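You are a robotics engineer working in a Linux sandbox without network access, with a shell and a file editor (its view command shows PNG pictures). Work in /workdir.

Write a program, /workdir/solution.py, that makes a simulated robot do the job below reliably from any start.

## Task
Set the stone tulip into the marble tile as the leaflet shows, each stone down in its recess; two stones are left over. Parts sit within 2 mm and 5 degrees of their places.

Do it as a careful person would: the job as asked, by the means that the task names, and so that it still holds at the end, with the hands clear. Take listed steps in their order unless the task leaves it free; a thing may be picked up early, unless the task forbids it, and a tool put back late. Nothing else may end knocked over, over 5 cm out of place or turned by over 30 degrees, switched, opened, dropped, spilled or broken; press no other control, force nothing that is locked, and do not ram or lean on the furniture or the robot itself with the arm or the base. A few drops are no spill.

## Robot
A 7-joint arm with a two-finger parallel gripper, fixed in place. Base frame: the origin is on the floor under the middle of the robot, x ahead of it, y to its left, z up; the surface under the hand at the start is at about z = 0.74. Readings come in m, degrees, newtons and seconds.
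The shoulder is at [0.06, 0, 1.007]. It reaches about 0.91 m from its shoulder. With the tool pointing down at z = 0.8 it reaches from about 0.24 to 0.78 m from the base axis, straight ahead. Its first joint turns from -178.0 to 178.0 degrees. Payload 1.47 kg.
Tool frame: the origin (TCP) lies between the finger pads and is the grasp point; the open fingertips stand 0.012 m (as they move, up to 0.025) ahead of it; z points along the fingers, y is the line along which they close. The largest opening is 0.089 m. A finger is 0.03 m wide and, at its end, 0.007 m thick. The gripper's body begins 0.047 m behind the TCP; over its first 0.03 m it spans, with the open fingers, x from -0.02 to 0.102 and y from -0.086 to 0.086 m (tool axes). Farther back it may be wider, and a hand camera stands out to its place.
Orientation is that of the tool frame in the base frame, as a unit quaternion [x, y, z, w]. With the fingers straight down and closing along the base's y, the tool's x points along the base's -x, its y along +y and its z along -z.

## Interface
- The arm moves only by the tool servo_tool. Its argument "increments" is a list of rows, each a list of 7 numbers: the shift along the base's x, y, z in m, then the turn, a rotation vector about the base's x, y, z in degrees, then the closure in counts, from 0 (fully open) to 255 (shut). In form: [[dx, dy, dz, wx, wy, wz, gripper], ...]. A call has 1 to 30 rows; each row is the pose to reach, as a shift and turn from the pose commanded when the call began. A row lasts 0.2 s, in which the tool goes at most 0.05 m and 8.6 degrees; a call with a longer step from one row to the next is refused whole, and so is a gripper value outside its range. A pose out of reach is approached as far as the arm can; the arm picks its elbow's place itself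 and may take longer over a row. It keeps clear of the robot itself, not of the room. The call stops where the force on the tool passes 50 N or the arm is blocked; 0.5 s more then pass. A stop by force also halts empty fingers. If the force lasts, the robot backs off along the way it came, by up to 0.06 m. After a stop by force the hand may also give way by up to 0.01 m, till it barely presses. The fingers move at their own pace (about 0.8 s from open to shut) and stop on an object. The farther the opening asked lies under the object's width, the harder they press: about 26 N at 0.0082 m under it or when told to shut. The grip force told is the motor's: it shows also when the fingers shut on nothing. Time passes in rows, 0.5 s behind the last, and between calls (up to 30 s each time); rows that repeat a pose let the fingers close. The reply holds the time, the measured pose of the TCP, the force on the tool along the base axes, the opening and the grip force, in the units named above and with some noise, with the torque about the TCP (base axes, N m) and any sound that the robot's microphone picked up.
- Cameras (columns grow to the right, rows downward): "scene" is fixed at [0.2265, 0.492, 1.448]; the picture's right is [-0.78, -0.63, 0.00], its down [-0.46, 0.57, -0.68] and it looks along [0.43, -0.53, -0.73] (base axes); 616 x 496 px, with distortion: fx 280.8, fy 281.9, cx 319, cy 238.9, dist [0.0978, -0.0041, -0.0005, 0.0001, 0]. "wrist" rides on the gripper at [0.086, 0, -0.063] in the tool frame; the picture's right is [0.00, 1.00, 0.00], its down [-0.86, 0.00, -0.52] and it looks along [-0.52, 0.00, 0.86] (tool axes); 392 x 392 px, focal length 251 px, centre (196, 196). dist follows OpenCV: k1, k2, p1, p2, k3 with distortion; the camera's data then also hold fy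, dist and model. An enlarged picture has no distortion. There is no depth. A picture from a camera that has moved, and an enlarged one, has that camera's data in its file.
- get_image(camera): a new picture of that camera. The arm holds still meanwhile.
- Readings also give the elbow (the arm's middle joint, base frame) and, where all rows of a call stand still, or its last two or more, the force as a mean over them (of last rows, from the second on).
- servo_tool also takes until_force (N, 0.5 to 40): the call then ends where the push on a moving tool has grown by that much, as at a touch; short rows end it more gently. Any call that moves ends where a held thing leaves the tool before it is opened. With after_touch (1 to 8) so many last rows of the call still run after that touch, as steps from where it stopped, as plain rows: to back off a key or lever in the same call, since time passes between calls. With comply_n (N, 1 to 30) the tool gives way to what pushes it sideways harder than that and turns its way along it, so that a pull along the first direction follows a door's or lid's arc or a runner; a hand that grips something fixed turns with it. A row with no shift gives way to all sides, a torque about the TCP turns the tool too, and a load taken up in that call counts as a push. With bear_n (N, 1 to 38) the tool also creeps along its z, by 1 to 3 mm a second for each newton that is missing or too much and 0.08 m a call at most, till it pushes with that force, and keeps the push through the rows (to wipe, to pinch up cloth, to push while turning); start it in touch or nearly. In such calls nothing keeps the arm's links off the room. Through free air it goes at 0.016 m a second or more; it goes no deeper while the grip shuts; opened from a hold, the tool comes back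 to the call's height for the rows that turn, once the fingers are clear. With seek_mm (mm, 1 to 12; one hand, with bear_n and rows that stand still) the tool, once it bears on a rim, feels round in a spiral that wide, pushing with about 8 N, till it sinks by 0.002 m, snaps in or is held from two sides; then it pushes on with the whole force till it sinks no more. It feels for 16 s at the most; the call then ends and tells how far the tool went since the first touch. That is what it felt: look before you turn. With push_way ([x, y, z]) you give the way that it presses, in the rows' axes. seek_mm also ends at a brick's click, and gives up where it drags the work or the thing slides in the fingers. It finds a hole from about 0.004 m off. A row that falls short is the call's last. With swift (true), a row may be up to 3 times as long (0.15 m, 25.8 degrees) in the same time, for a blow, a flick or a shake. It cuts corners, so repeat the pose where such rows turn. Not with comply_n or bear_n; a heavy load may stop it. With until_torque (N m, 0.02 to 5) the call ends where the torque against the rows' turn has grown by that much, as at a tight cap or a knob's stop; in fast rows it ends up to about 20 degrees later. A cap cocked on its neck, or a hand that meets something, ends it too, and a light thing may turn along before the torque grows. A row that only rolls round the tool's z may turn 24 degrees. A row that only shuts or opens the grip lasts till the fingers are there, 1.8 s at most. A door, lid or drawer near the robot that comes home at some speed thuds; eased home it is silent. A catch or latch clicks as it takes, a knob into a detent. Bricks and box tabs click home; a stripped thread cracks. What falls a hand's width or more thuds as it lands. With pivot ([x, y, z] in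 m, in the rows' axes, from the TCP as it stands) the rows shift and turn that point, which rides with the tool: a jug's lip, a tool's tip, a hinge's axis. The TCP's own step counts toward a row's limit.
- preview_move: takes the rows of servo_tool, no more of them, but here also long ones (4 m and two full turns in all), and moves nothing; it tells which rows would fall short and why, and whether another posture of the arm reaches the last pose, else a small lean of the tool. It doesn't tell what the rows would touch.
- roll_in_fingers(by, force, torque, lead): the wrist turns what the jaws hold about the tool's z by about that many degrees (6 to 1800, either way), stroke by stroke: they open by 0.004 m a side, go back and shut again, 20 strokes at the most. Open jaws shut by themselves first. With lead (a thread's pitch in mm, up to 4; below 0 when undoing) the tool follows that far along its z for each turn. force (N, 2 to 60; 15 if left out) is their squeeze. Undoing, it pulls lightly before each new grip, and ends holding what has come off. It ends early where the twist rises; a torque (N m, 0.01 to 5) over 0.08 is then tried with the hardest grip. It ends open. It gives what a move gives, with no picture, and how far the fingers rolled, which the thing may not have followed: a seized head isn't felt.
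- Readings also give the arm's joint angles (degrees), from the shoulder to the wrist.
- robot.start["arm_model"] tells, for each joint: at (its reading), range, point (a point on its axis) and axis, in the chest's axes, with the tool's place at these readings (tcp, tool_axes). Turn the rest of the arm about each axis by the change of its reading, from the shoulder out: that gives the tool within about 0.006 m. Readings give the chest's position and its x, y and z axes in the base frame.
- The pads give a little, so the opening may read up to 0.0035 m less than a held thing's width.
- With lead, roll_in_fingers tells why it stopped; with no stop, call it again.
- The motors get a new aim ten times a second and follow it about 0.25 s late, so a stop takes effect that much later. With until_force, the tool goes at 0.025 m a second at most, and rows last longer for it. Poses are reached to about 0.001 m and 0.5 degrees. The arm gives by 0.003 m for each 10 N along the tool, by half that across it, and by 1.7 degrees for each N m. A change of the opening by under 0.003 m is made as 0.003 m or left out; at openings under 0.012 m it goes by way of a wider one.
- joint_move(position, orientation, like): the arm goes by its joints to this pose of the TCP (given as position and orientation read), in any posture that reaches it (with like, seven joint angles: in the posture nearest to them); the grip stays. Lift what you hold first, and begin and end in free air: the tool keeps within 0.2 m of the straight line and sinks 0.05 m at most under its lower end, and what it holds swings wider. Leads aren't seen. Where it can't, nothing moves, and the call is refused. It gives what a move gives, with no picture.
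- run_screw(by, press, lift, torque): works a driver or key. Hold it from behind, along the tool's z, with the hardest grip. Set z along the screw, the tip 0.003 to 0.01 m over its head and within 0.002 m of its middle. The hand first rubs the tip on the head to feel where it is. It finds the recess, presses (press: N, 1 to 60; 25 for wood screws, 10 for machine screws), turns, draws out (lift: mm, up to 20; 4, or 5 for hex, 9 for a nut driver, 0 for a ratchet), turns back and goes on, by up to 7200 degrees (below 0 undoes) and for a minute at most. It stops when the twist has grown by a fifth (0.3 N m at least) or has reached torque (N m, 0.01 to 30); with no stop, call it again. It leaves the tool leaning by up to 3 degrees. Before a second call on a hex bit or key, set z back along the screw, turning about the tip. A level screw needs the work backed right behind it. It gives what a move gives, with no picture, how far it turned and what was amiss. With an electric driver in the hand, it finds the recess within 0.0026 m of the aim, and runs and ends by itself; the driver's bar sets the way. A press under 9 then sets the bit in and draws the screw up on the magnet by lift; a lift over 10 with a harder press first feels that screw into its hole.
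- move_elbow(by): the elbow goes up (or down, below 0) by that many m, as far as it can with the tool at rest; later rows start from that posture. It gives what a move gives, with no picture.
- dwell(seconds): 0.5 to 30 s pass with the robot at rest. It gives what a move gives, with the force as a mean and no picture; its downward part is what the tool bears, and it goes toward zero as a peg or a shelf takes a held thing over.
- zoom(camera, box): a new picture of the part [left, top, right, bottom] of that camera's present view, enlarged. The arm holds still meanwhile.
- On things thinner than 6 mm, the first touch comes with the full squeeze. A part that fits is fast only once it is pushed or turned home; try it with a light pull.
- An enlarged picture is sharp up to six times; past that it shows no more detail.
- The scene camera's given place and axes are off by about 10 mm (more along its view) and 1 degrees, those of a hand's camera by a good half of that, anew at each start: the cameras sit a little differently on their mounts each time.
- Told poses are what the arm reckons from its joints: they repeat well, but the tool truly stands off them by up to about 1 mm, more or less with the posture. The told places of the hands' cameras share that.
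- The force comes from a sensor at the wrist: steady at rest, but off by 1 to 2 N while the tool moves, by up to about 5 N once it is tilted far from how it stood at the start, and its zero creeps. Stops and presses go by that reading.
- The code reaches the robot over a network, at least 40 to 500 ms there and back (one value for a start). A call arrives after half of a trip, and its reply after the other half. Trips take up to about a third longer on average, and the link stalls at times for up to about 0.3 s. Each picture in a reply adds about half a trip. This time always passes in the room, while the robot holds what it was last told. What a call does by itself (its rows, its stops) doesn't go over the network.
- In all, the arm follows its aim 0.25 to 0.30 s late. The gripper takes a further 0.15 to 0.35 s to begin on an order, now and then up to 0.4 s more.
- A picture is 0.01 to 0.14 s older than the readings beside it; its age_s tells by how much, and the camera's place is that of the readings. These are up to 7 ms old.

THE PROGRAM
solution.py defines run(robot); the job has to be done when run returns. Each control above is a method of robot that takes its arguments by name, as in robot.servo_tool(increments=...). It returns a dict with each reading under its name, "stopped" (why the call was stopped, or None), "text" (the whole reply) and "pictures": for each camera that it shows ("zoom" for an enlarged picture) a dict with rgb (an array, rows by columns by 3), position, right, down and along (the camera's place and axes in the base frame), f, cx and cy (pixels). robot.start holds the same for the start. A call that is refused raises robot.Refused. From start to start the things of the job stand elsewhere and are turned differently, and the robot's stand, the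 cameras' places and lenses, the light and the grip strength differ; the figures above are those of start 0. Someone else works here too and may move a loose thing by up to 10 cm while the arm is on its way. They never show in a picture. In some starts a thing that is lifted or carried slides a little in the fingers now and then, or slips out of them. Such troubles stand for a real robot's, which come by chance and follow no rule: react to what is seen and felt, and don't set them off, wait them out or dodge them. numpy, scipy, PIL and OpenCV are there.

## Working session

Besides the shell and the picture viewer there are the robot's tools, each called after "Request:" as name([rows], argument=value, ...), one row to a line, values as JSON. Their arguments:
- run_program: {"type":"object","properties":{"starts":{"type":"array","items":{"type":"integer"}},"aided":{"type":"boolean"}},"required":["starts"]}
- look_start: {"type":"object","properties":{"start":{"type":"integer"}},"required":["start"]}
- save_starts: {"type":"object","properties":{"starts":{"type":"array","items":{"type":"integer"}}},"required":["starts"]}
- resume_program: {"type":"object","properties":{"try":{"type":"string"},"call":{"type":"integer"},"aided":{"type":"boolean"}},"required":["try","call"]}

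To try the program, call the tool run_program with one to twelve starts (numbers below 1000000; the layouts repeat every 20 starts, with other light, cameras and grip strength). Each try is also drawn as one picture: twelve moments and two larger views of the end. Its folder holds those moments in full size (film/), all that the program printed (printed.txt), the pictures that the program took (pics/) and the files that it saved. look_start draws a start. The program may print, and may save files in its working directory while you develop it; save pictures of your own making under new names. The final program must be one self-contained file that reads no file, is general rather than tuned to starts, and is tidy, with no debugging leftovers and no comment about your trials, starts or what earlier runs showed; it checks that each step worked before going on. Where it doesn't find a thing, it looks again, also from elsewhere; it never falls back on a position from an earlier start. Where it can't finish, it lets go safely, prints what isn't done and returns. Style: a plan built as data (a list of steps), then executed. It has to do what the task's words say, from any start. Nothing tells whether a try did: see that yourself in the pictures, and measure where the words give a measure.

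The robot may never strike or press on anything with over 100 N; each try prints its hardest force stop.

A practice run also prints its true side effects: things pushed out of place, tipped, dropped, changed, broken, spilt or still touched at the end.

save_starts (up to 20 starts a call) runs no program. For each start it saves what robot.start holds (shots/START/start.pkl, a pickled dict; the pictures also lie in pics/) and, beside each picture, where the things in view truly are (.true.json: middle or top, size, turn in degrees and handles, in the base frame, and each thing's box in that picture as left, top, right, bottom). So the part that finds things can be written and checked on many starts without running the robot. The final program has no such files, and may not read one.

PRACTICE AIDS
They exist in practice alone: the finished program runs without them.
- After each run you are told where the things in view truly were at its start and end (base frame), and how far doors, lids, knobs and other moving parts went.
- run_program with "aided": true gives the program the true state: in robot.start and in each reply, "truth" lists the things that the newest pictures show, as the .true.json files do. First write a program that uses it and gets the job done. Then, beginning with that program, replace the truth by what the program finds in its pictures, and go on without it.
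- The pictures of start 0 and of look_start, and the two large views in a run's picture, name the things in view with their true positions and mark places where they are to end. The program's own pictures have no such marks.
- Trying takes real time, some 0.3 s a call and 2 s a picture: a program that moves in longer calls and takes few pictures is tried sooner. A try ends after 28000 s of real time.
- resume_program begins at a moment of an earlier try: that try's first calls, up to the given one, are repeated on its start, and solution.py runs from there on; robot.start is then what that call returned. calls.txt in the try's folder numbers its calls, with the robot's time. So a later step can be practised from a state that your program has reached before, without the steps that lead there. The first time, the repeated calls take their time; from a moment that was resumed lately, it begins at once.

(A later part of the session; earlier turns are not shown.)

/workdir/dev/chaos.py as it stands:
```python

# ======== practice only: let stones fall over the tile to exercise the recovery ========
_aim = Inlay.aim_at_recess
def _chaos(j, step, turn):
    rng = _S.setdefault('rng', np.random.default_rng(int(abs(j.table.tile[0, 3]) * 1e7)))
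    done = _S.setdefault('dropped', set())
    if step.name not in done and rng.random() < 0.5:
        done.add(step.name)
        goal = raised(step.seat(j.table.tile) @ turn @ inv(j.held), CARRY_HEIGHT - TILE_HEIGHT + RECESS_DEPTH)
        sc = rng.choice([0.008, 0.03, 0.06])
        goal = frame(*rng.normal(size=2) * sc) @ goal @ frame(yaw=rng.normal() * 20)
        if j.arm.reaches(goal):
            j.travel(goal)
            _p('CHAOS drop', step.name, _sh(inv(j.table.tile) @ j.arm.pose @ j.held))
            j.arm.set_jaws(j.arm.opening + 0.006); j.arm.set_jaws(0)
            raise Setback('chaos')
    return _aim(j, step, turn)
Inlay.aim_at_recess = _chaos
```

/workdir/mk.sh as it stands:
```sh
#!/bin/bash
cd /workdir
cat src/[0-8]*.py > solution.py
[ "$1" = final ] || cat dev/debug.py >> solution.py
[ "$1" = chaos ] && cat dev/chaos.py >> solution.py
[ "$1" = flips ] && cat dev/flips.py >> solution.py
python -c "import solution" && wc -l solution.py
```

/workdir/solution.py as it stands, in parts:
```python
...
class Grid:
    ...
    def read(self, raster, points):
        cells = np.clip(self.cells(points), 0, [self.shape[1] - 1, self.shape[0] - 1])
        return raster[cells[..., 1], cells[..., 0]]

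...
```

```bash
cd /workdir && sed -n 1,300p src/5_job.py
```

```text
# ---------------------------------------------------------------- choosing grips

CARRY_HEIGHT = 40 * MM      # of a carried stone over the table
JAW_ROOM = 5 * MM           # between each open jaw and the stone
EMPTY_JAWS = 8 * MM         # jaws that close further than this hold nothing
IN_THE_MOUTH = 3.6 * MM     # a stone this near its seat is between the bevels of its recess
ON_THE_BOTTOM = 1.2 * MM
NUDGES = ((-0.2, 0), (-0.7, 0), (0.8, 0), (0, 0.6), (0, -0.6), (-1.2, 0), (1.2, 0))     # ahead and aside, in mm
FAIR_FIT, GOOD_FIT, SURE_FIT = 0.45, 0.55, 0.62
SAME_FACE = 0.36            # the likeness of two pictures of one face
LAYING_PITCHES = range(-25, 51, 5)
FETCHING_STANCES = [(0, 10)] + [(pitch, short) for pitch in (0, 10, *range(20, 56, 5)) for short in (0, 5)]


@dataclass
class Grip:
    hand: np.ndarray        # the hand's pose in the stone's frame
    width: float            # of the stone between the jaws
    pitch: float

    @property
    def opening(self):
        return self.width + 2 * JAW_ROOM


def make_grip(kind, stone, place, heading, pitch, tip_height):
    """Fingers beside `place`, their lowest corner at `tip_height`, both in the frame that holds `stone`."""
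    spans = (apply(stone, prism(kind))[:, :2] - place) @ frame(yaw=heading)[:2, 1]
    drop, tilt = fingertip_drop(np.ptp(spans)), frame(pitch=pitch)
    corner = apply(tilt, [-FINGER_HALF_WIDTH, 0, -drop])
    contact = apply(tilt, [-FINGER_HALF_WIDTH * min(1, pitch / 30), 0, -drop])
    shift = frame(-contact[0], (spans.max() + spans.min()) / 2, tip_height - corner[2])
    return Grip(inv(stone) @ frame(*place, 0, heading) @ shift @ tilt, np.ptp(spans), pitch)


def setting_grips(kind):
    """Upright or nearly upright grips on a stone's upper half, with which it can be set."""
    return [make_grip(kind, frame(), np.array([x, y]) * MM, heading + flip, pitch, RECESS_DEPTH + 0.8 * MM)
            for x, y, heading in kind.grips for flip in (0, 180) for pitch in (0, 4, 8, 12, 16)]


def laying_pitch(held, preferred):
    """The hand's pitch at which a held stone comes nearest to lying flat, top up."""
    return min([preferred, *LAYING_PITCHES], key=lambda pitch: round(slant(frame(pitch=pitch) @ held) / 4))


def fetching_grips(kind, stone):
    """Grips at any heading and lean that can bring a stone to a better place and attitude, the best first."""
    foot = apply(stone, prism(kind))[:, 2].min()
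    middle = apply(stone, [0, 0, STONE_HEIGHT / 2])
    lines = [(15, stone[:3, 1], middle), (50, stone[:3, 2], middle)]
    if slant(stone) < 135:
        lines += [(0, stone[:3, :3] @ frame(yaw=heading)[:3, 1], apply(stone, [x * MM, y * MM, STONE_HEIGHT / 2]))
                  for x, y, heading in kind.grips]
    options = []
    for heading in range(0, 360, 5):
        ahead, across = frame(yaw=heading)[:3, :2].T
        askew, place = min((handicap + np.degrees(np.arccos(min(1, abs(line @ across)))), tuple(place))
                           for handicap, line, place in lines)
        for pitch, short in FETCHING_STANCES:
            held = inv(frame(yaw=heading, pitch=pitch)) @ stone
            unrighted = max(slant(frame(pitch=laying_pitch(held, pitch)) @ held) - 35, 0)
            options += [(askew + pitch / 2 + 3 * unrighted + 2 * (short + lift),
                         (place - short * MM * ahead)[:2], heading, pitch, foot + lift * MM) for lift in (2, 5, 8)]
    for _, *option in sorted(options, key=lambda option: option[0]):
        yield make_grip(kind, stone, *option)


def equal_turns(kind):
    return [frame(yaw=yaw) for yaw in np.arange(0, 360, kind.symmetry)]


def facing(stone, direction):
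    """The same stone, with that face taken for its top which looks more in this direction."""
    return stone if stone[:3, 2] @ direction >= 0 else stone @ frame(z=STONE_HEIGHT, pitch=180)


# ---------------------------------------------------------------- the job

class Inlay:
    """Carries out the plan, checking each step and starting it over after a setback."""

    def __init__(self, robot):
        self.arm = Arm(robot)
        self.table = Table()
        self.kind = None        # of the stone in the jaws
        self.held = None        # its pose in the hand's frame
        self.surveys = 0
        self.top_faces = {kind: [] for kind in KINDS}       # their mottling, before any of the kind fell
        self.turns_left = {}    # for the kinds of which a stone fell: how often to try turning one over

    # -- getting about

    def can_stand(self, relief, pose, width, room=JAW_ROOM, rise=0.05):
        """Whether the hand can come straight down to this pose and close its jaws to `width`."""
        return (self.arm.reaches(pose) and self.arm.reaches(raised(pose, rise))
                and self.table.is_clear(relief, pose, hand_probes(width + 2 * room, fingertip_drop(width))))

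    def probes(self):
        """Points on the hand and on what it holds."""
        hand = hand_probes(self.arm.opening, fingertip_drop(self.arm.opening))
        return hand if self.held is None else np.vstack([hand, apply(self.held, prism(self.kind))])

    def headroom(self):
        return apply(self.arm.aim, self.probes())[:, 2].min() - self.table.height

    def perch(self):
        """Draw back high over the table, as far as the arm's present posture lets it."""
        arm = self.arm
        bearing = np.clip(arm.bearing(arm.aim[:3, 3]), -10, 45)
        for goal in (raised(arm.aim, max(0.08 - self.headroom(), 0.01)),
                     frame(*arm.polar(0.52, bearing), self.table.height + 0.26, bearing)):
            with suppress(Setback):
                arm.glide(goal, 0.12, tries=5)
        if self.headroom() < 0.07:
            raise Setback("the hand can't get clear of the table")

    def get_ready(self):
        """From high over the table, take the posture for work; by way of a straight wrist if wound up."""
        arm, height = self.arm, self.table.height
        bearing = np.clip(arm.bearing(arm.aim[:3, 3]), 0, 40)
        if arm.is_wound_up():
            arm.unwind(frame(*arm.polar(0.45, bearing), height + 0.33, bearing, 48))
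        arm.unwind(frame(*arm.polar(0.55, bearing), height + 0.19, bearing))

    def travel(self, goal):
        """Rise clear of everything, go over to the goal, and turn nearer in where that is needed."""
        arm, table = self.arm, self.table
        if self.held is None and arm.is_wound_up():
            self.perch()
            self.get_ready()
        speed = 0.2 if self.held is None else 0.12
        if self.headroom() < CARRY_HEIGHT - 3 * MM:
            arm.glide(raised(arm.aim, CARRY_HEIGHT - self.headroom()), speed / 2)
        relief, probes = table.relief(), self.probes()

        def drawn_in(pose):
            place = arm.polar(np.clip(arm.distance(pose[:3, 3]), 0.42, 0.58), arm.bearing(pose[:3, 3]))
            return frame(*place - pose[:2, 3]) @ pose

        def is_open(route):
            legs = [arm.course(*ends) for ends in zip([arm.aim] + route, route)]
            poses = [frame(*start + (end - start) * share) for start, end in legs
                     for share in np.linspace(0.1, 0.9, 17)]
            return all(arm.reaches(pose) and table.is_clear(relief, pose, probes) for pose in poses)

        routes = [[goal], [drawn_in(goal), goal], [drawn_in(arm.aim), goal],
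                  [drawn_in(arm.aim), drawn_in(goal), goal]]
        over_all = [raised(pose, 0.03) for pose in routes[-1]] + [goal]
        for pose in next((route for route in routes if is_open(route)), over_all):
            arm.glide(pose, speed)

    def visit(self, target, distance, twists, count):
        """Go to up to `count` places from which the camera sees the target aslant, with little glare."""
        relief = self.table.relief()
        poses = []
        for twist in twists:
            heading = self.arm.bearing(target) + twist
            for pitch, aslant in ((0, 28), (50, -22)):
                pose = frame(yaw=heading, pitch=pitch)
                camera = apply(frame(*target, heading, -aslant), [0, 0, distance])
                pose[:3, 3] = camera - apply(pose, self.arm.mount[:3, 3])
                if self.can_stand(relief, pose, FULL_OPENING, 0, 0):
                    poses.append(pose)
                    break
        for pose in poses[:count]:
            self.travel(pose)
            self.arm.set_jaws(FULL_OPENING)
            yield pose

    def close_ups(self, target, size):
        """Up to three enlarged pictures of a stone, from other sides after each survey."""
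        twists = np.add((0, 90, -90, 45, -45), (-20, 0, 20)[self.surveys % 3])
        for _ in self.visit(target, 0.2, twists, 3):
            yield self.arm.look(target, size)

    # -- getting to know the table

    def survey(self):
        """Take pictures of the whole table, from other places each time, and spot the tile in them."""
        arm, table = self.arm, self.table
        shift = (0, -12, 5, -6)[self.surveys % 4]
        rows = [((0.45, 0.33, 48), (-18, 7, 32, 57)),
                ((0.57, 0.30, 24) if self.surveys % 3 < 2 else (0.42, 0.28, 15), (45, 20, -5, -30))]
        self.surveys += 1
        arm.set_jaws(FULL_OPENING)
        views = []
        for (distance, height, pitch), bearings in rows:
            for bearing in np.add(bearings, shift):
                arm.unwind(frame(*arm.polar(distance, bearing), table.height + height, bearing, pitch))
                views.append(arm.look())
        self.get_ready()
        match = best_fit(spot_tile(view, table.height + TILE_HEIGHT) for view in views)
        if match.support < 0.45:
            raise Setback("the tile was not found")
        table.tile = match.pose
        table.chart(views)
        return views

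    def locate_tile(self, view, reach=4 * MM):
        table = self.table
        hidden = [] if self.held is None else [apply(view.hand @ self.held, prism(self.kind))]
        spread = (reach / MM / 2, reach / MM / 2, 0.05, reach / MM / 6, 0.02, 0.02)
        fit = fit_edges([view.sight(hidden)], tile_edges(table.empty), table.tile, spread, reach, bright_inside=True)
        if fit.support < GOOD_FIT:
            raise Setback("the tile is not where it was")
        x, y, _, yaw = numbers(fit.pose)[:4]
        table.tile = frame(x, y, table.height + TILE_HEIGHT, yaw)

    def circle_tile(self):
        """Look at the tile from all round; gives the views that show it well, and its pose in each."""
        arm, table = self.arm, self.table
        views, tiles = [], []
        relief, middle = table.relief(), table.tile[:3, 3]
        for twist, pitch in ((0, 25), (-70, 0), (-135, 10), (0, 0), (70, 15), (135, 0)):
            pose = frame(yaw=arm.bearing(middle) + twist, pitch=pitch)
            pose[:3, 3] = middle - apply(pose @ arm.mount, [0, -0.02, 0.26])
            if self.can_stand(relief, pose, FULL_OPENING, 0, 0):
                self.travel(pose)
                view = arm.look()
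                fit = measure_tile(view, middle[2])
                if fit.support > SURE_FIT:
                    views.append(view)
                    tiles.append(fit.pose)
        if len(views) < 3:
            raise Setback("the tile can't be seen from enough sides")
        return views, tiles

    def touch_tile(self):
        """The height of the tile's top, felt with the fingertips."""
        arm = self.arm
        arm.set_jaws(0.01)
        touch = raised(self.table.tile @ frame(y=3 * MM), fingertip_drop(0.01))
        touch = min((touch @ frame(yaw=yaw) for yaw in (0, 180)), key=lambda pose: abs(arm.twist(pose)))
        self.travel(raised(touch, 0.025))
        arm.glide(raised(touch, 0.01), 0.05)
        if arm.feel(raised(touch, -0.01), 3, MM) or abs(arm.pose[2, 3] - touch[2, 3]) > 5 * MM:
            raise Setback("the fingers did not meet the tile where it was seen")
        return arm.pose[2, 3] - fingertip_drop(arm.opening)

    def calibrate(self):
        """Find how the camera truly sits, from views all round the tile and one touch on it."""
        arm, table = self.arm, self.table
        views, tiles = self.circle_tile()
        _, table.tile, misfit = calibrated_mount(views, tiles, None)
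        if misfit > 3 * MM:
            raise Setback("the views of the tile disagree")
        arm.mount, table.tile, _ = calibrated_mount(views, tiles, self.touch_tile())
        table.height = table.tile[2, 3] - TILE_HEIGHT

    def prepare(self):
        views = self.survey()
        self.calibrate()
        for view in views:
            view.mount = self.arm.mount
        self.table.chart(views)

    # -- finding stones

    def lies_flat(self, stone):
        return slant(stone) < 3 and abs(stone[2, 3] - self.table.height) < 2 * MM

    def examine(self, patch):
        """The exact pose of the stone behind a patch, or None if no such stone is there."""
        table, kind = self.table, patch.kind
        target = np.r_[patch.middle, patch.top - STONE_HEIGHT / 2]
        views, outlines = [], []
        for view in self.close_ups(target, 0.11):
            outline = silhouette(view, kind, target, table)
            if outline is None:
                break
            views.append(view)
            outlines.append(outline)
            for middle in (centroid(view.on_plane(outline, target[2])[:, :2]), patch.middle):
                if not table.on_tile(target):
                    fit = search_lying_stone(view, kind, middle, table.height)
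                    if fit.support > SURE_FIT and shows_colour(view, kind, fit.pose):
                        self.learn_face(view, kind, fit.pose)
                        return fit.pose
        if len(views) > 1:
            fit = search_any_attitude(views, outlines, kind)
            if fit.support > GOOD_FIT and any(shows_colour(view, kind, fit.pose) for view in views):
                stone = facing(fit.pose, UP)
                return frame(*stone[:2, 3], table.height, numbers(stone)[3]) if self.lies_flat(stone) else stone
        return None

    def find(self, step):
        """The pose of a stone for this step; one that has fallen on the tile comes first."""
        table = self.table
        seat = step.seat(table.tile)[:2, 3]
        patches = [patch for patch in table.patches
                   if patch.kind is step.kind and self.arm.distance(patch.middle) < 0.92]
        patches.sort(key=lambda patch: (not table.on_tile([*patch.middle, patch.top]), patch.doubt > 0,
                                        max(patch.doubt, 1.3), norm(patch.middle - seat)))
        for patch in patches[:3]:
            stone = self.examine(patch)
            if stone is not None:
                table.forget(patch.middle)
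                table.note(step.kind, stone)
```

```bash
cd /workdir && sed -n 301,600p src/5_job.py; cat dev/flips.py
```

```text
                return stone
        raise Setback(f"no {step.kind.name} stone was found")

    def learn_face(self, view, kind, stone):
        if kind not in self.turns_left:
            self.top_faces[kind].append(mottling(view, kind, stone))

    def is_upside_down(self, kind, stone):
        """Whether a stone that may have fallen shows, from all sides, a face not seen before."""
        if not (self.turns_left.get(kind) and self.lies_flat(stone)):
            return False
        likenesses = []
        for view in self.close_ups(middle_of(kind, stone), 0.08):
            face = mottling(view, kind, fit_lying_stone(view, kind, stone).pose)
            likenesses += [likeness(kind, face, known) for known in self.top_faces[kind]]
            if max(likenesses, default=1) > SAME_FACE:
                return False
        return bool(likenesses)

    # -- taking and putting down stones

    def plan_setting(self, step, stone):
        """The best grip that both takes this stone and sets it, and the turn to set it in; or None."""
        if not self.lies_flat(stone):
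            return None
        relief = self.table.relief(without=middle_of(step.kind, stone))
        seat = step.seat(self.table.tile)
        options = []
        for grip in setting_grips(step.kind):
            if not self.can_stand(relief, stone @ grip.hand, grip.width):
                continue
            taking = self.arm.twist(stone @ grip.hand)
            for turn in equal_turns(step.kind):
                hand = seat @ turn @ grip.hand
                if self.can_stand(relief, hand, grip.width, 3 * MM, 0.03):
                    setting = self.arm.twist(hand)
                    effort = (abs(taking) + abs(setting) + abs(taking - setting) + grip.width / MM) / 100
                    options.append((grip.pitch + effort + 20 * (self.arm.stretch(hand) < CRAMPED), grip, turn))
        return min(options, key=lambda option: option[0])[1:] if options else None

    def take(self, kind, stone, grip):
        """Look at the stone once more from just above, and close the jaws on it."""
        arm = self.arm
        arm.set_jaws(grip.opening + 0.02)
        self.travel(raised(stone @ grip.hand, 0.045))
        view = arm.look(middle_of(kind, stone), 0.08)
        if self.lies_flat(stone):
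            fit = fit_lying_stone(view, kind, stone)
            self.learn_face(view, kind, fit.pose)
        else:
            fit = fit_edges([view.sight()], stone_contour(kind), stone, (0.5, 0.5, 0.5, 1, 1, 1), 3 * MM)
        if fit.support < FAIR_FIT:
            raise Setback(f"the {kind.name} stone is not where it was")
        arm.set_jaws(grip.opening)
        if not arm.feel(frame(*numbers(fit.pose @ grip.hand)[:4], grip.pitch), 4, 3 * MM):
            raise Setback("the fingers met something on the way down")
        arm.set_jaws(0)
        if not EMPTY_JAWS < arm.opening < grip.width + 3 * MM:
            raise Setback(f"the jaws closed to {arm.opening / MM:.0f} mm, not on the {kind.name} stone")
        self.table.forget(middle_of(kind, stone))
        self.kind, self.held = kind, inv(arm.pose) @ fit.pose

    def measure_held(self):
        """Measure how the stone sits in the jaws; gives how far that is from what was thought.

        Its height and tilt in the jaws are known from the table that it was taken off.
        """
        view = self.arm.look(middle_of(self.kind, self.arm.pose @ self.held), 0.07)
        fit = fit_edges([(view, view.open_pixels())], stone_edges(self.kind, jaws=self.held[1, :3]),
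                        view.hand @ self.held, (2, 2, 0.1, 4, 0.1, 0.1), 5 * MM, starts=80)
        if fit.support < GOOD_FIT:
            raise Setback(f"the {self.kind.name} stone sits askew in the jaws")
        before, self.held = self.held, inv(view.hand) @ fit.pose
        return norm(apply(self.held, prism(self.kind)) - apply(before, prism(self.kind)), axis=1).max()

    def check_held(self):
        if self.arm.opening < EMPTY_JAWS or "left the tool" in (self.arm.reading["stopped"] or ""):
            raise Setback(f"the {self.kind.name} stone slipped out of the jaws")

    def let_go(self):
        self.arm.set_jaws(self.arm.opening + 7 * MM)
        self.held = None

    def put_down(self, step):
        """Lay the held stone on bare table, as flat as may be, and where it can be taken for setting."""
        arm, table = self.arm, self.table
        relief = table.relief()
        pitch = laying_pitch(self.held, numbers(arm.aim)[4])
        lowest = apply(frame(pitch=pitch), self.probes())[:, 2].min()
        twists = sorted(range(-100, 101, 25), key=lambda twist: abs(twist - arm.easy_twist()))
        options = []
        for spot in table.free_spots(arm.aim[:3, 3], arm)[:40:4]:
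            for twist in twists:
                pose = frame(0, 0, table.height - lowest, arm.bearing(spot) + twist, pitch)
                pose[:2, 3] = spot - middle_of(self.kind, pose @ self.held)[:2]
                if self.can_stand(relief, raised(pose, 3 * MM), arm.opening):
                    options.append(pose)
        if not options:
            raise Setback("there is no free room on the table")
        pose = next((pose for pose in options if self.plan_setting(step, pose @ self.held)), options[0])
        self.travel(raised(pose, CARRY_HEIGHT))
        arm.feel(raised(pose, -0.012), 4, 2.5 * MM)
        self.check_held()
        stone = arm.pose @ self.held
        table.note(self.kind, stone)
        self.let_go()
        return stone

    def fetch(self, step, stone):
        """Bring a stone that lies too far out, hemmed in or tipped to a better place; gives its pose there."""
        relief = self.table.relief(without=middle_of(step.kind, stone))
        grip = next((grip for grip in fetching_grips(step.kind, stone)
                     if self.can_stand(relief, stone @ grip.hand, grip.width)), None)
        if grip is None:
            raise Setback(f"the {step.kind.name} stone can't be reached")
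        self.take(step.kind, stone, grip)
        was_swung_round = self.lies_flat(facing(stone, UP)) and self.arm.opening < grip.width - 8 * MM
        if not was_swung_round:
            return self.put_down(step)
        self.let_go()
        self.table.note(step.kind, stone)
        return stone

    def turn_over(self, step, stone):
        """Stand a stone that lies upside down on its edge, and from there lay it down top up."""
        self.turns_left[step.kind] -= 1
        top = self.fetch(step, facing(stone, -UP))[:3, 2]
        stone = self.find(step)
        if not self.lies_flat(stone):
            self.fetch(step, facing(stone, top))

    # -- setting stones

    def aim_at_recess(self, step, turn):
        """Carry the stone over its recess; gives the pose of the hand at which it will be down."""
        hover = CARRY_HEIGHT - TILE_HEIGHT + RECESS_DEPTH
        self.travel(raised(step.seat(self.table.tile) @ turn @ inv(self.held), hover))
        self.check_held()
        self.locate_tile(self.arm.look())
        if self.measure_held() > 0.9 * MM:
            raise Setback(f"the {self.kind.name} stone has slid in the jaws")
        return step.seat(self.table.tile) @ turn @ inv(self.held)

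    def probe(self, goal):
        """Lower the held stone until it bears on something; gives how far above the goal that is."""
        arm = self.arm
        arm.glide(raised(goal, max(arm.aim[2, 3] - goal[2, 3], RECESS_DEPTH + 4 * MM)), 0.05)
        arm.feel(raised(goal, -8 * MM), 8, MM)
        self.check_held()
        gap = arm.pose[2, 3] - goal[2, 3]
        if gap > RECESS_DEPTH + 3 * MM:
            raise Setback(f"something lies in the way of the {self.kind.name} stone")
        return gap

    def insert(self, step, goal):
        """Feel the stone into its recess, going on from wherever it sank deepest, and let go."""
        heading, least = frame(yaw=numbers(goal)[3]), np.inf
        for nudge in NUDGES:
            aim = frame(*apply(heading, [*nudge, 0]) * MM) @ goal
            gap = self.probe(aim)
            if gap < ON_THE_BOTTOM:
                self.let_go()
                return
            if gap < least - 0.3 * MM:
                goal, least = aim, gap
        if self.probe(goal) > IN_THE_MOUTH:
            raise Setback(f"the {step.name} does not go into its recess")
        self.let_go()
        self.press_home(step)

    def press_home(self, step):
        """Press on a stone that was let go in the mouth of its recess, and feel that it is down."""
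        arm = self.arm
        arm.glide(raised(arm.aim, 0.02), 0.08)
        arm.set_jaws(0.01)
        top = step.seat(self.table.tile)[2, 3] + STONE_HEIGHT - self.table.height
        arm.feel(raised(arm.aim, top - self.headroom() - 10 * MM), 8, MM)
        if self.headroom() > top + 1.5 * MM:
            raise Setback(f"the {step.name} stands proud of its recess")

    def shows_down(self, view, step):
        """Whether the picture has the edges of a stone's top where they are when it is down."""
        seat = step.seat(self.table.tile)
        fit = fit_edges([view.sight()], stone_edges(step.kind, sunk=True), seat,
                        (1.5, 1.5, 0.05, 2, 0.05, 0.05), 4 * MM)
        off = numbers(inv(seat) @ fit.pose)
        return fit.support > FAIR_FIT and norm(off[:2]) < 1.7 * MM and (abs(off[3]) < 4 or step.kind is ROUND)

    def look_at_seat(self, step):
        return self.arm.look(middle_of(step.kind, step.seat(self.table.tile)), 0.08)

    def pick_out(self, step):
        """Find a stone for this step and see that it lies ready; gives it with its grip and turn."""
        for _ in range(8):
            stone = self.find(step)
            if self.is_upside_down(step.kind, stone):
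                self.turn_over(step, stone)
            elif plan := self.plan_setting(step, stone):
                return stone, *plan
            else:
                self.fetch(step, stone)
        raise Setback(f"no grip serves to set the {step.name}")

    def set_stone(self, step):
        if step in self.table.filled:
            return
        stone, grip, turn = self.pick_out(step)
        self.take(step.kind, stone, grip)
        self.measure_held()
        self.insert(step, self.aim_at_recess(step, turn))
        self.arm.glide(raised(self.arm.aim, 0.04), 0.08)
        self.arm.set_jaws(grip.opening + 0.01)
        view = self.look_at_seat(step)
        if not (self.shows_down(view, step) and shows_colour(view, step.kind, step.seat(self.table.tile))):
            raise Setback(f"the {step.name} is not seen down in its recess")
        self.table.filled.append(step)

    def inspect(self):
        """Look at the tile from two sides, and count as done the steps whose stones are down in both."""
        table = self.table
        down, coloured, views = PLAN, set(), []
        for twists in ((80, 50, 110, 20), (-80, -50, -110, -20)):
            if next(self.visit(table.tile[:3, 3], 0.27, twists, 1), None) is None:
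                raise Setback("the tile can't be seen from both sides")
            views.append(self.arm.look())
            self.locate_tile(views[-1], 9 * MM)
            view = self.arm.look(table.tile[:3, 3], 0.26)
            coloured |= {step for step in PLAN if shows_colour(view, step.kind, step.seat(table.tile))}
            down = [step for step in down if self.shows_down(view, step)
                    or (step in coloured or step in table.filled) and self.shows_down(self.look_at_seat(step), step)]
        table.filled = [step for step in down if step in coloured]
        return views

    # -- the whole

    def clear_hand(self):
        """Lay down what the jaws still hold, and draw back."""
        arm = self.arm
        arm.follow([arm.aim] * 3)
        if self.held is not None:
            self.turns_left[self.kind] = 2
        if self.held is not None and arm.opening > EMPTY_JAWS:
            try:
                self.put_down(next(step for step in self.table.empty if step.kind is self.kind))
            except Setback:
                arm.feel(raised(arm.aim, -self.headroom() - 5 * MM), 4, 3 * MM)
        self.let_go()
        self.perch()

    def recover(self):
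        """After a setback: find out afresh where everything is and which steps are done."""
        self.clear_hand()
        self.table.chart(self.survey() + self.inspect())

    def persist(self, action, remedy, attempts=8):
        for attempt in range(attempts):
            try:
                if attempt:
                    remedy()
                action()
                return True
            except (Setback, self.arm.robot.Refused) as setback:
                print(f"Setback: {setback}.")
        return False

    def work(self):
        """Go through the plan; again, if the final inspection finds a stone out of its recess."""
        for _ in range(3):
            actions = [partial(self.set_stone, step) for step in PLAN] + [self.inspect]
            if not all(self.persist(action, self.recover) for action in actions):
                return False
            if not self.table.empty:
                return True
            self.persist(self.recover, self.clear_hand)
        return False

    def run(self):
        if self.persist(self.prepare, self.clear_hand) and self.work():
            print("All ten stones are down in their recesses.")
            return
        with suppress(Setback, self.arm.robot.Refused):
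            self.clear_hand()
        print(f"Not done: {', '.join(step.name for step in self.table.empty) or 'the final inspection'}.")


def run(robot):
    Inlay(robot).run()

# ======== practice only: turn stones over on purpose to exercise the face check ========
_pick = Inlay.pick_out
def _flip(j, step):
    done = _S.setdefault('flipped', set())
    if step.kind not in done:
        done.add(step.kind)
        stone, grip, turn = _pick(j, step)
        j.arm.set_jaws(grip.opening + 0.02); j.travel(raised(stone @ grip.hand, 0.045))
        v = j.arm.look(middle_of(step.kind, stone), 0.08); j.learn_face(v, step.kind, fit_lying_stone(v, step.kind, stone).pose)
        j.turns_left[step.kind] = 3
        _p('CHAOS flip', step.name)
        j.turn_over(step, stone)
    return _pick(j, step)
Inlay.pick_out = _flip
```

```bash
cd /workdir && ./mk.sh flips
```

```text
1650 solution.py
```

Request:
run_program(starts=[10,15], aided=true)

```text
start 10: the program ran to its end; ended at 1889 s after 827 calls; force stops 0; side effects: none; picture: runs/033_start10/film.png
truly, at the start (base frame, m): marble tile middle [0.532, 0.233, 0.749], turned -179.0 degrees; blue vase stone middle [0.466, 0.435, 0.746], turned 56.0 degrees; green leaf stone middle [0.637, 0.081, 0.746], turned 168.0 degrees; green leaf stone middle [0.615, 0.536, 0.746], turned 7.0 degrees; red petal stone middle [0.569, -0.069, 0.746], turned 65.0 degrees; orange teardrop stone middle [0.703, 0.32, 0.747], turned 98.0 degrees; orange teardrop stone middle [0.575, -0.182, 0.747], turned 150.0 degrees; teal round stone middle [0.819, 0.059, 0.746], turned -110.0 degrees; teal round stone middle [0.455, 0.501, 0.746], turned 39.0 degrees; purple square stone middle [0.719, 0.364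, 0.746], turned -89.0 degrees; purple square stone middle [0.566, 0.09, 0.746], turned -85.0 degrees
truly, at the end (base frame, m): marble tile middle [0.532, 0.233, 0.749], turned -179.0 degrees; blue vase stone middle [0.531, 0.301, 0.759], turned -179.0 degrees; green leaf stone middle [0.576, 0.252, 0.759], turned -127.0 degrees; green leaf stone middle [0.488, 0.25, 0.759], turned -51.0 degrees; red petal stone middle [0.534, 0.172, 0.759], turned -179.0 degrees; orange teardrop stone middle [0.574, 0.185, 0.76], turned -155.0 degrees; orange teardrop stone middle [0.493, 0.184, 0.76], turned 157.0 degrees; teal round stone middle [0.624, 0.189, 0.759], turned 91.0 degrees; teal round stone middle [0.442, 0.185, 0.759], turned 1.0 degrees; purple square stone middle [0.615, 0.299, 0.759], turned 46.0 degrees; purple square stone middle [0.447, 0.295, 0.759], turned -44.0 degrees; black round stone middle [0.625, -0.08, 0.746], turned -90.0 degrees; leaflet middle [0.921, 0.336, 0.873], turned -76.0 degrees

start 15: the program ran to its end; ended at 1962 s after 893 calls; force stops 0; side effects: none; picture: runs/033_start15/film.png
truly, at the start (base frame, m): marble tile middle [0.395, 0.16, 0.749], turned 110.0 degrees; blue vase stone middle [0.554, 0.362, 0.746], turned -72.0 degrees; green leaf stone middle [0.655, 0.109, 0.746], turned -139.0 degrees; green leaf stone middle [0.574, 0.444, 0.746], turned -97.0 degrees; red petal stone middle [0.71, 0.037, 0.746], turned 12.0 degrees; orange teardrop stone middle [0.658, 0.364, 0.747], turned -79.0 degrees; orange teardrop stone middle [0.498, -0.071, 0.747], turned 82.0 degrees; teal round stone middle [0.742, -0.065, 0.746], turned 34.0 degrees; teal round stone middle [0.396, 0.364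, 0.746], turned 18.0 degrees; purple square stone middle [0.731, 0.257, 0.746], turned -180.0 degrees; purple square stone middle [0.679, -0.078, 0.746], turned -160.0 degrees; yellow petal stone middle [0.72, 0.43, 0.746], turned -75.0 degrees
truly, at the end (base frame, m): marble tile middle [0.444, 0.137, 0.749], turned 110.0 degrees; blue vase stone middle [0.508, 0.161, 0.759], turned 110.0 degrees; green leaf stone middle [0.476, 0.102, 0.759], turned 162.0 degrees; green leaf stone middle [0.445, 0.185, 0.759], turned -122.0 degrees; red petal stone middle [0.388, 0.116, 0.759], turned -70.0 degrees; orange teardrop stone middle [0.385, 0.159, 0.76], turned 86.0 degrees; orange teardrop stone middle [0.414, 0.082, 0.76], turned 134.0 degrees; teal round stone middle [0.433, 0.036, 0.759], turned -137.0 degrees; teal round stone middle [0.369, 0.207, 0.759], turned -3.0 degrees; purple square stone middle [0.475, 0.238, 0.759], turned 155.0 degrees; purple square stone middle [0.534, 0.081, 0.759], turned -25.0 degrees; black round stone middle [0.625, -0.13, 0.746], turned -90.0 degrees
```

```bash
cd /workdir && for s in 10 15; do echo "== $s"; grep -h "Setback\|All ten\|Not done\|CHAOS" runs/033_start$s/printed.txt; done; python -m pyflakes src/../solution.py 2>/dev/null | head
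```

```text
== 10
[  83.0] CHAOS flip vase
[ 343.4] CHAOS flip left leaf
Setback: the arm fell short of its goal.
[ 793.1] CHAOS flip middle petal
[1036.1] CHAOS flip left teardrop
[1329.5] CHAOS flip left round
[1613.0] CHAOS flip left square
All ten stones are down in their recesses.
== 15
[  82.5] CHAOS flip vase
Setback: no blue vase stone was found.
[ 337.2] CHAOS flip left leaf
Setback: the move was stopped in row 7: the held thing left the tool; the commanded pose is now the measured one.
[ 683.7] CHAOS flip middle petal
[ 939.6] CHAOS flip left teardrop
Setback: the move was stopped in row 8: the held thing left the tool; the commanded pose is now the measured one.
[1243.6] CHAOS flip left round
[1530.5] CHAOS flip left square
Setback: the move was stopped in row 11: the held thing left the tool; the commanded pose is now the measured one.
All ten stones are down in their recesses.
```

View /workdir/runs/033_start15/film.png

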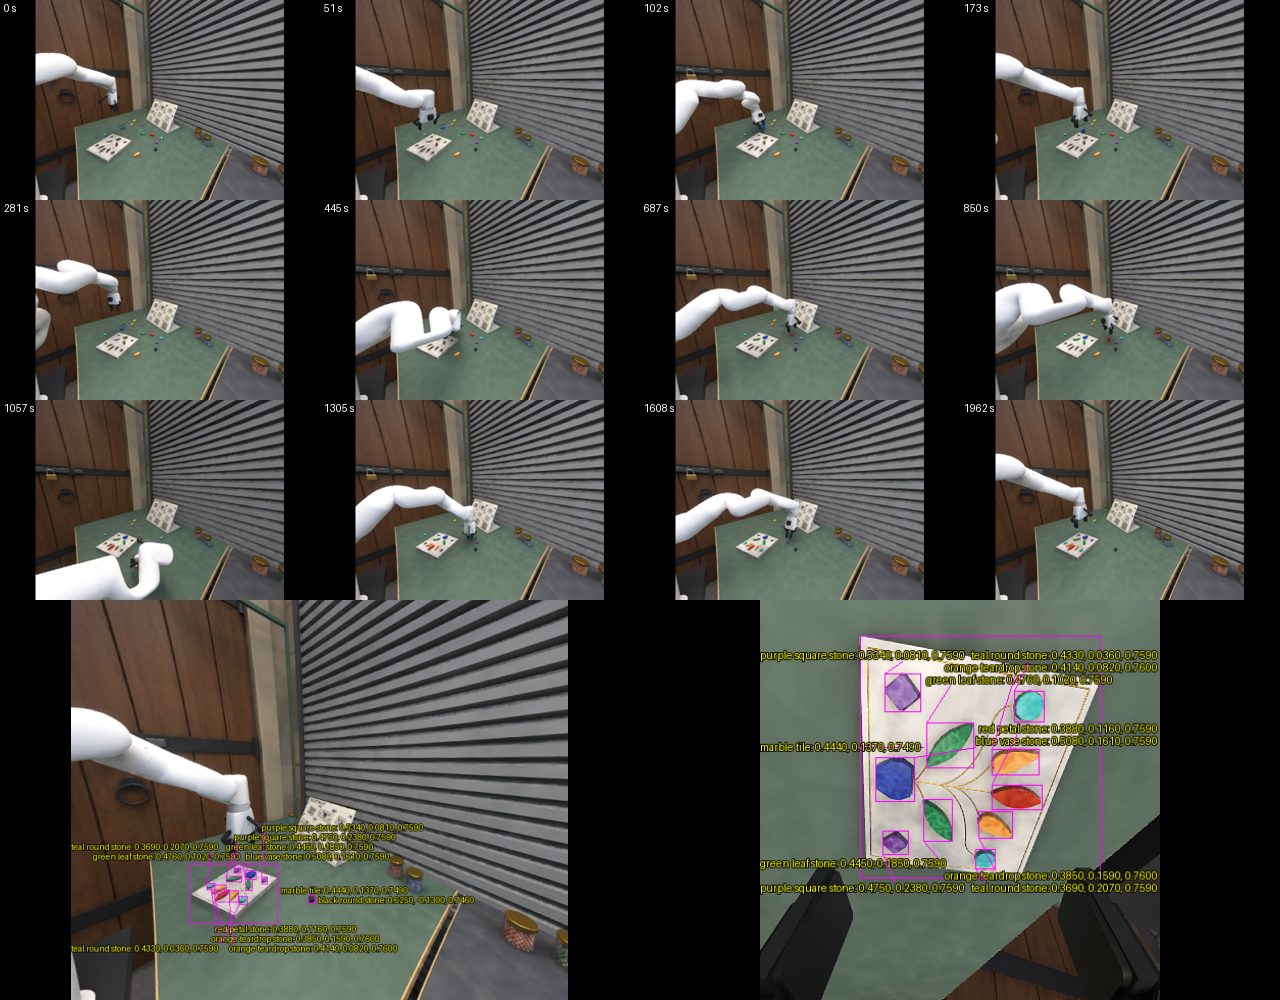

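```bash
cd /workdir && ./mk.sh final && awk 'length>120' solution.py; grep -n "open(\|pickle\|truth\|imwrite\|np.load\|np.save\|time\.sleep\|import " solution.py; python - <<'E'
import ast,re,collections
src=open('solution.py').read()
t=ast.parse(src)
names=collections.Counter(re.findall(r'[A-Za-z_]\w*',src))
defs=set()
for n in ast.walk(t):
    if isinstance(n,(ast.FunctionDef,ast.ClassDef)): defs.add(n.name)
    if isinstance(n,ast.Name) and isinstance(n.ctx,ast.Store): defs.add(n.id)
    if isinstance(n,ast.Attribute) and isinstance(n.ctx,ast.Store): defs.add(n.attr)
    if isinstance(n,ast.arg): defs.add(n.arg)
    if isinstance(n,ast.alias): defs.add(n.asname or n.name)
print('used once:',[d for d in defs if names[d]<2])
E
grep -n -i "trial\|earlier run\|start [0-9]\|debug\|TODO" solution.py; md5sum solution.py; cp solution.py final_candidate_a.py
```

```text
1559 solution.py
7:from contextlib import suppress
8:from dataclasses import dataclass
9:from functools import cached_property, partial
11:import cv2
12:import numpy as np
13:from numpy.linalg import inv, norm
14:from scipy.ndimage import gaussian_filter1d
15:from scipy.optimize import least_squares
16:from scipy.spatial import ConvexHull
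17:from scipy.spatial.transform import Rotation
1114:        def is_open(route):
1123:        for pose in next((route for route in routes if is_open(route)), over_all):
used once: []
422:    for search, trials in ((reach, scatter), (reach / 3, scatter[:starts // 4 + 1] / 4), (MM, scatter[:1])):
431:        steps = trials.copy()
23eba81bf828ebc26e6315c12143d10e  solution.py
```

```bash
cd /workdir && sed -i 's/\btrials\b/seeds/g' src/2_vision.py && ./mk.sh final && grep -n "seeds" solution.py && awk 'length>120' solution.py; md5sum solution.py; cp solution.py final_candidate_a.py
```

```text
1559 solution.py
422:    for search, seeds in ((reach, scatter), (reach / 3, scatter[:starts // 4 + 1] / 4), (MM, scatter[:1])):
431:        steps = seeds.copy()
aca983276682f07a6d02b9bd5e4d8d95  solution.py
```

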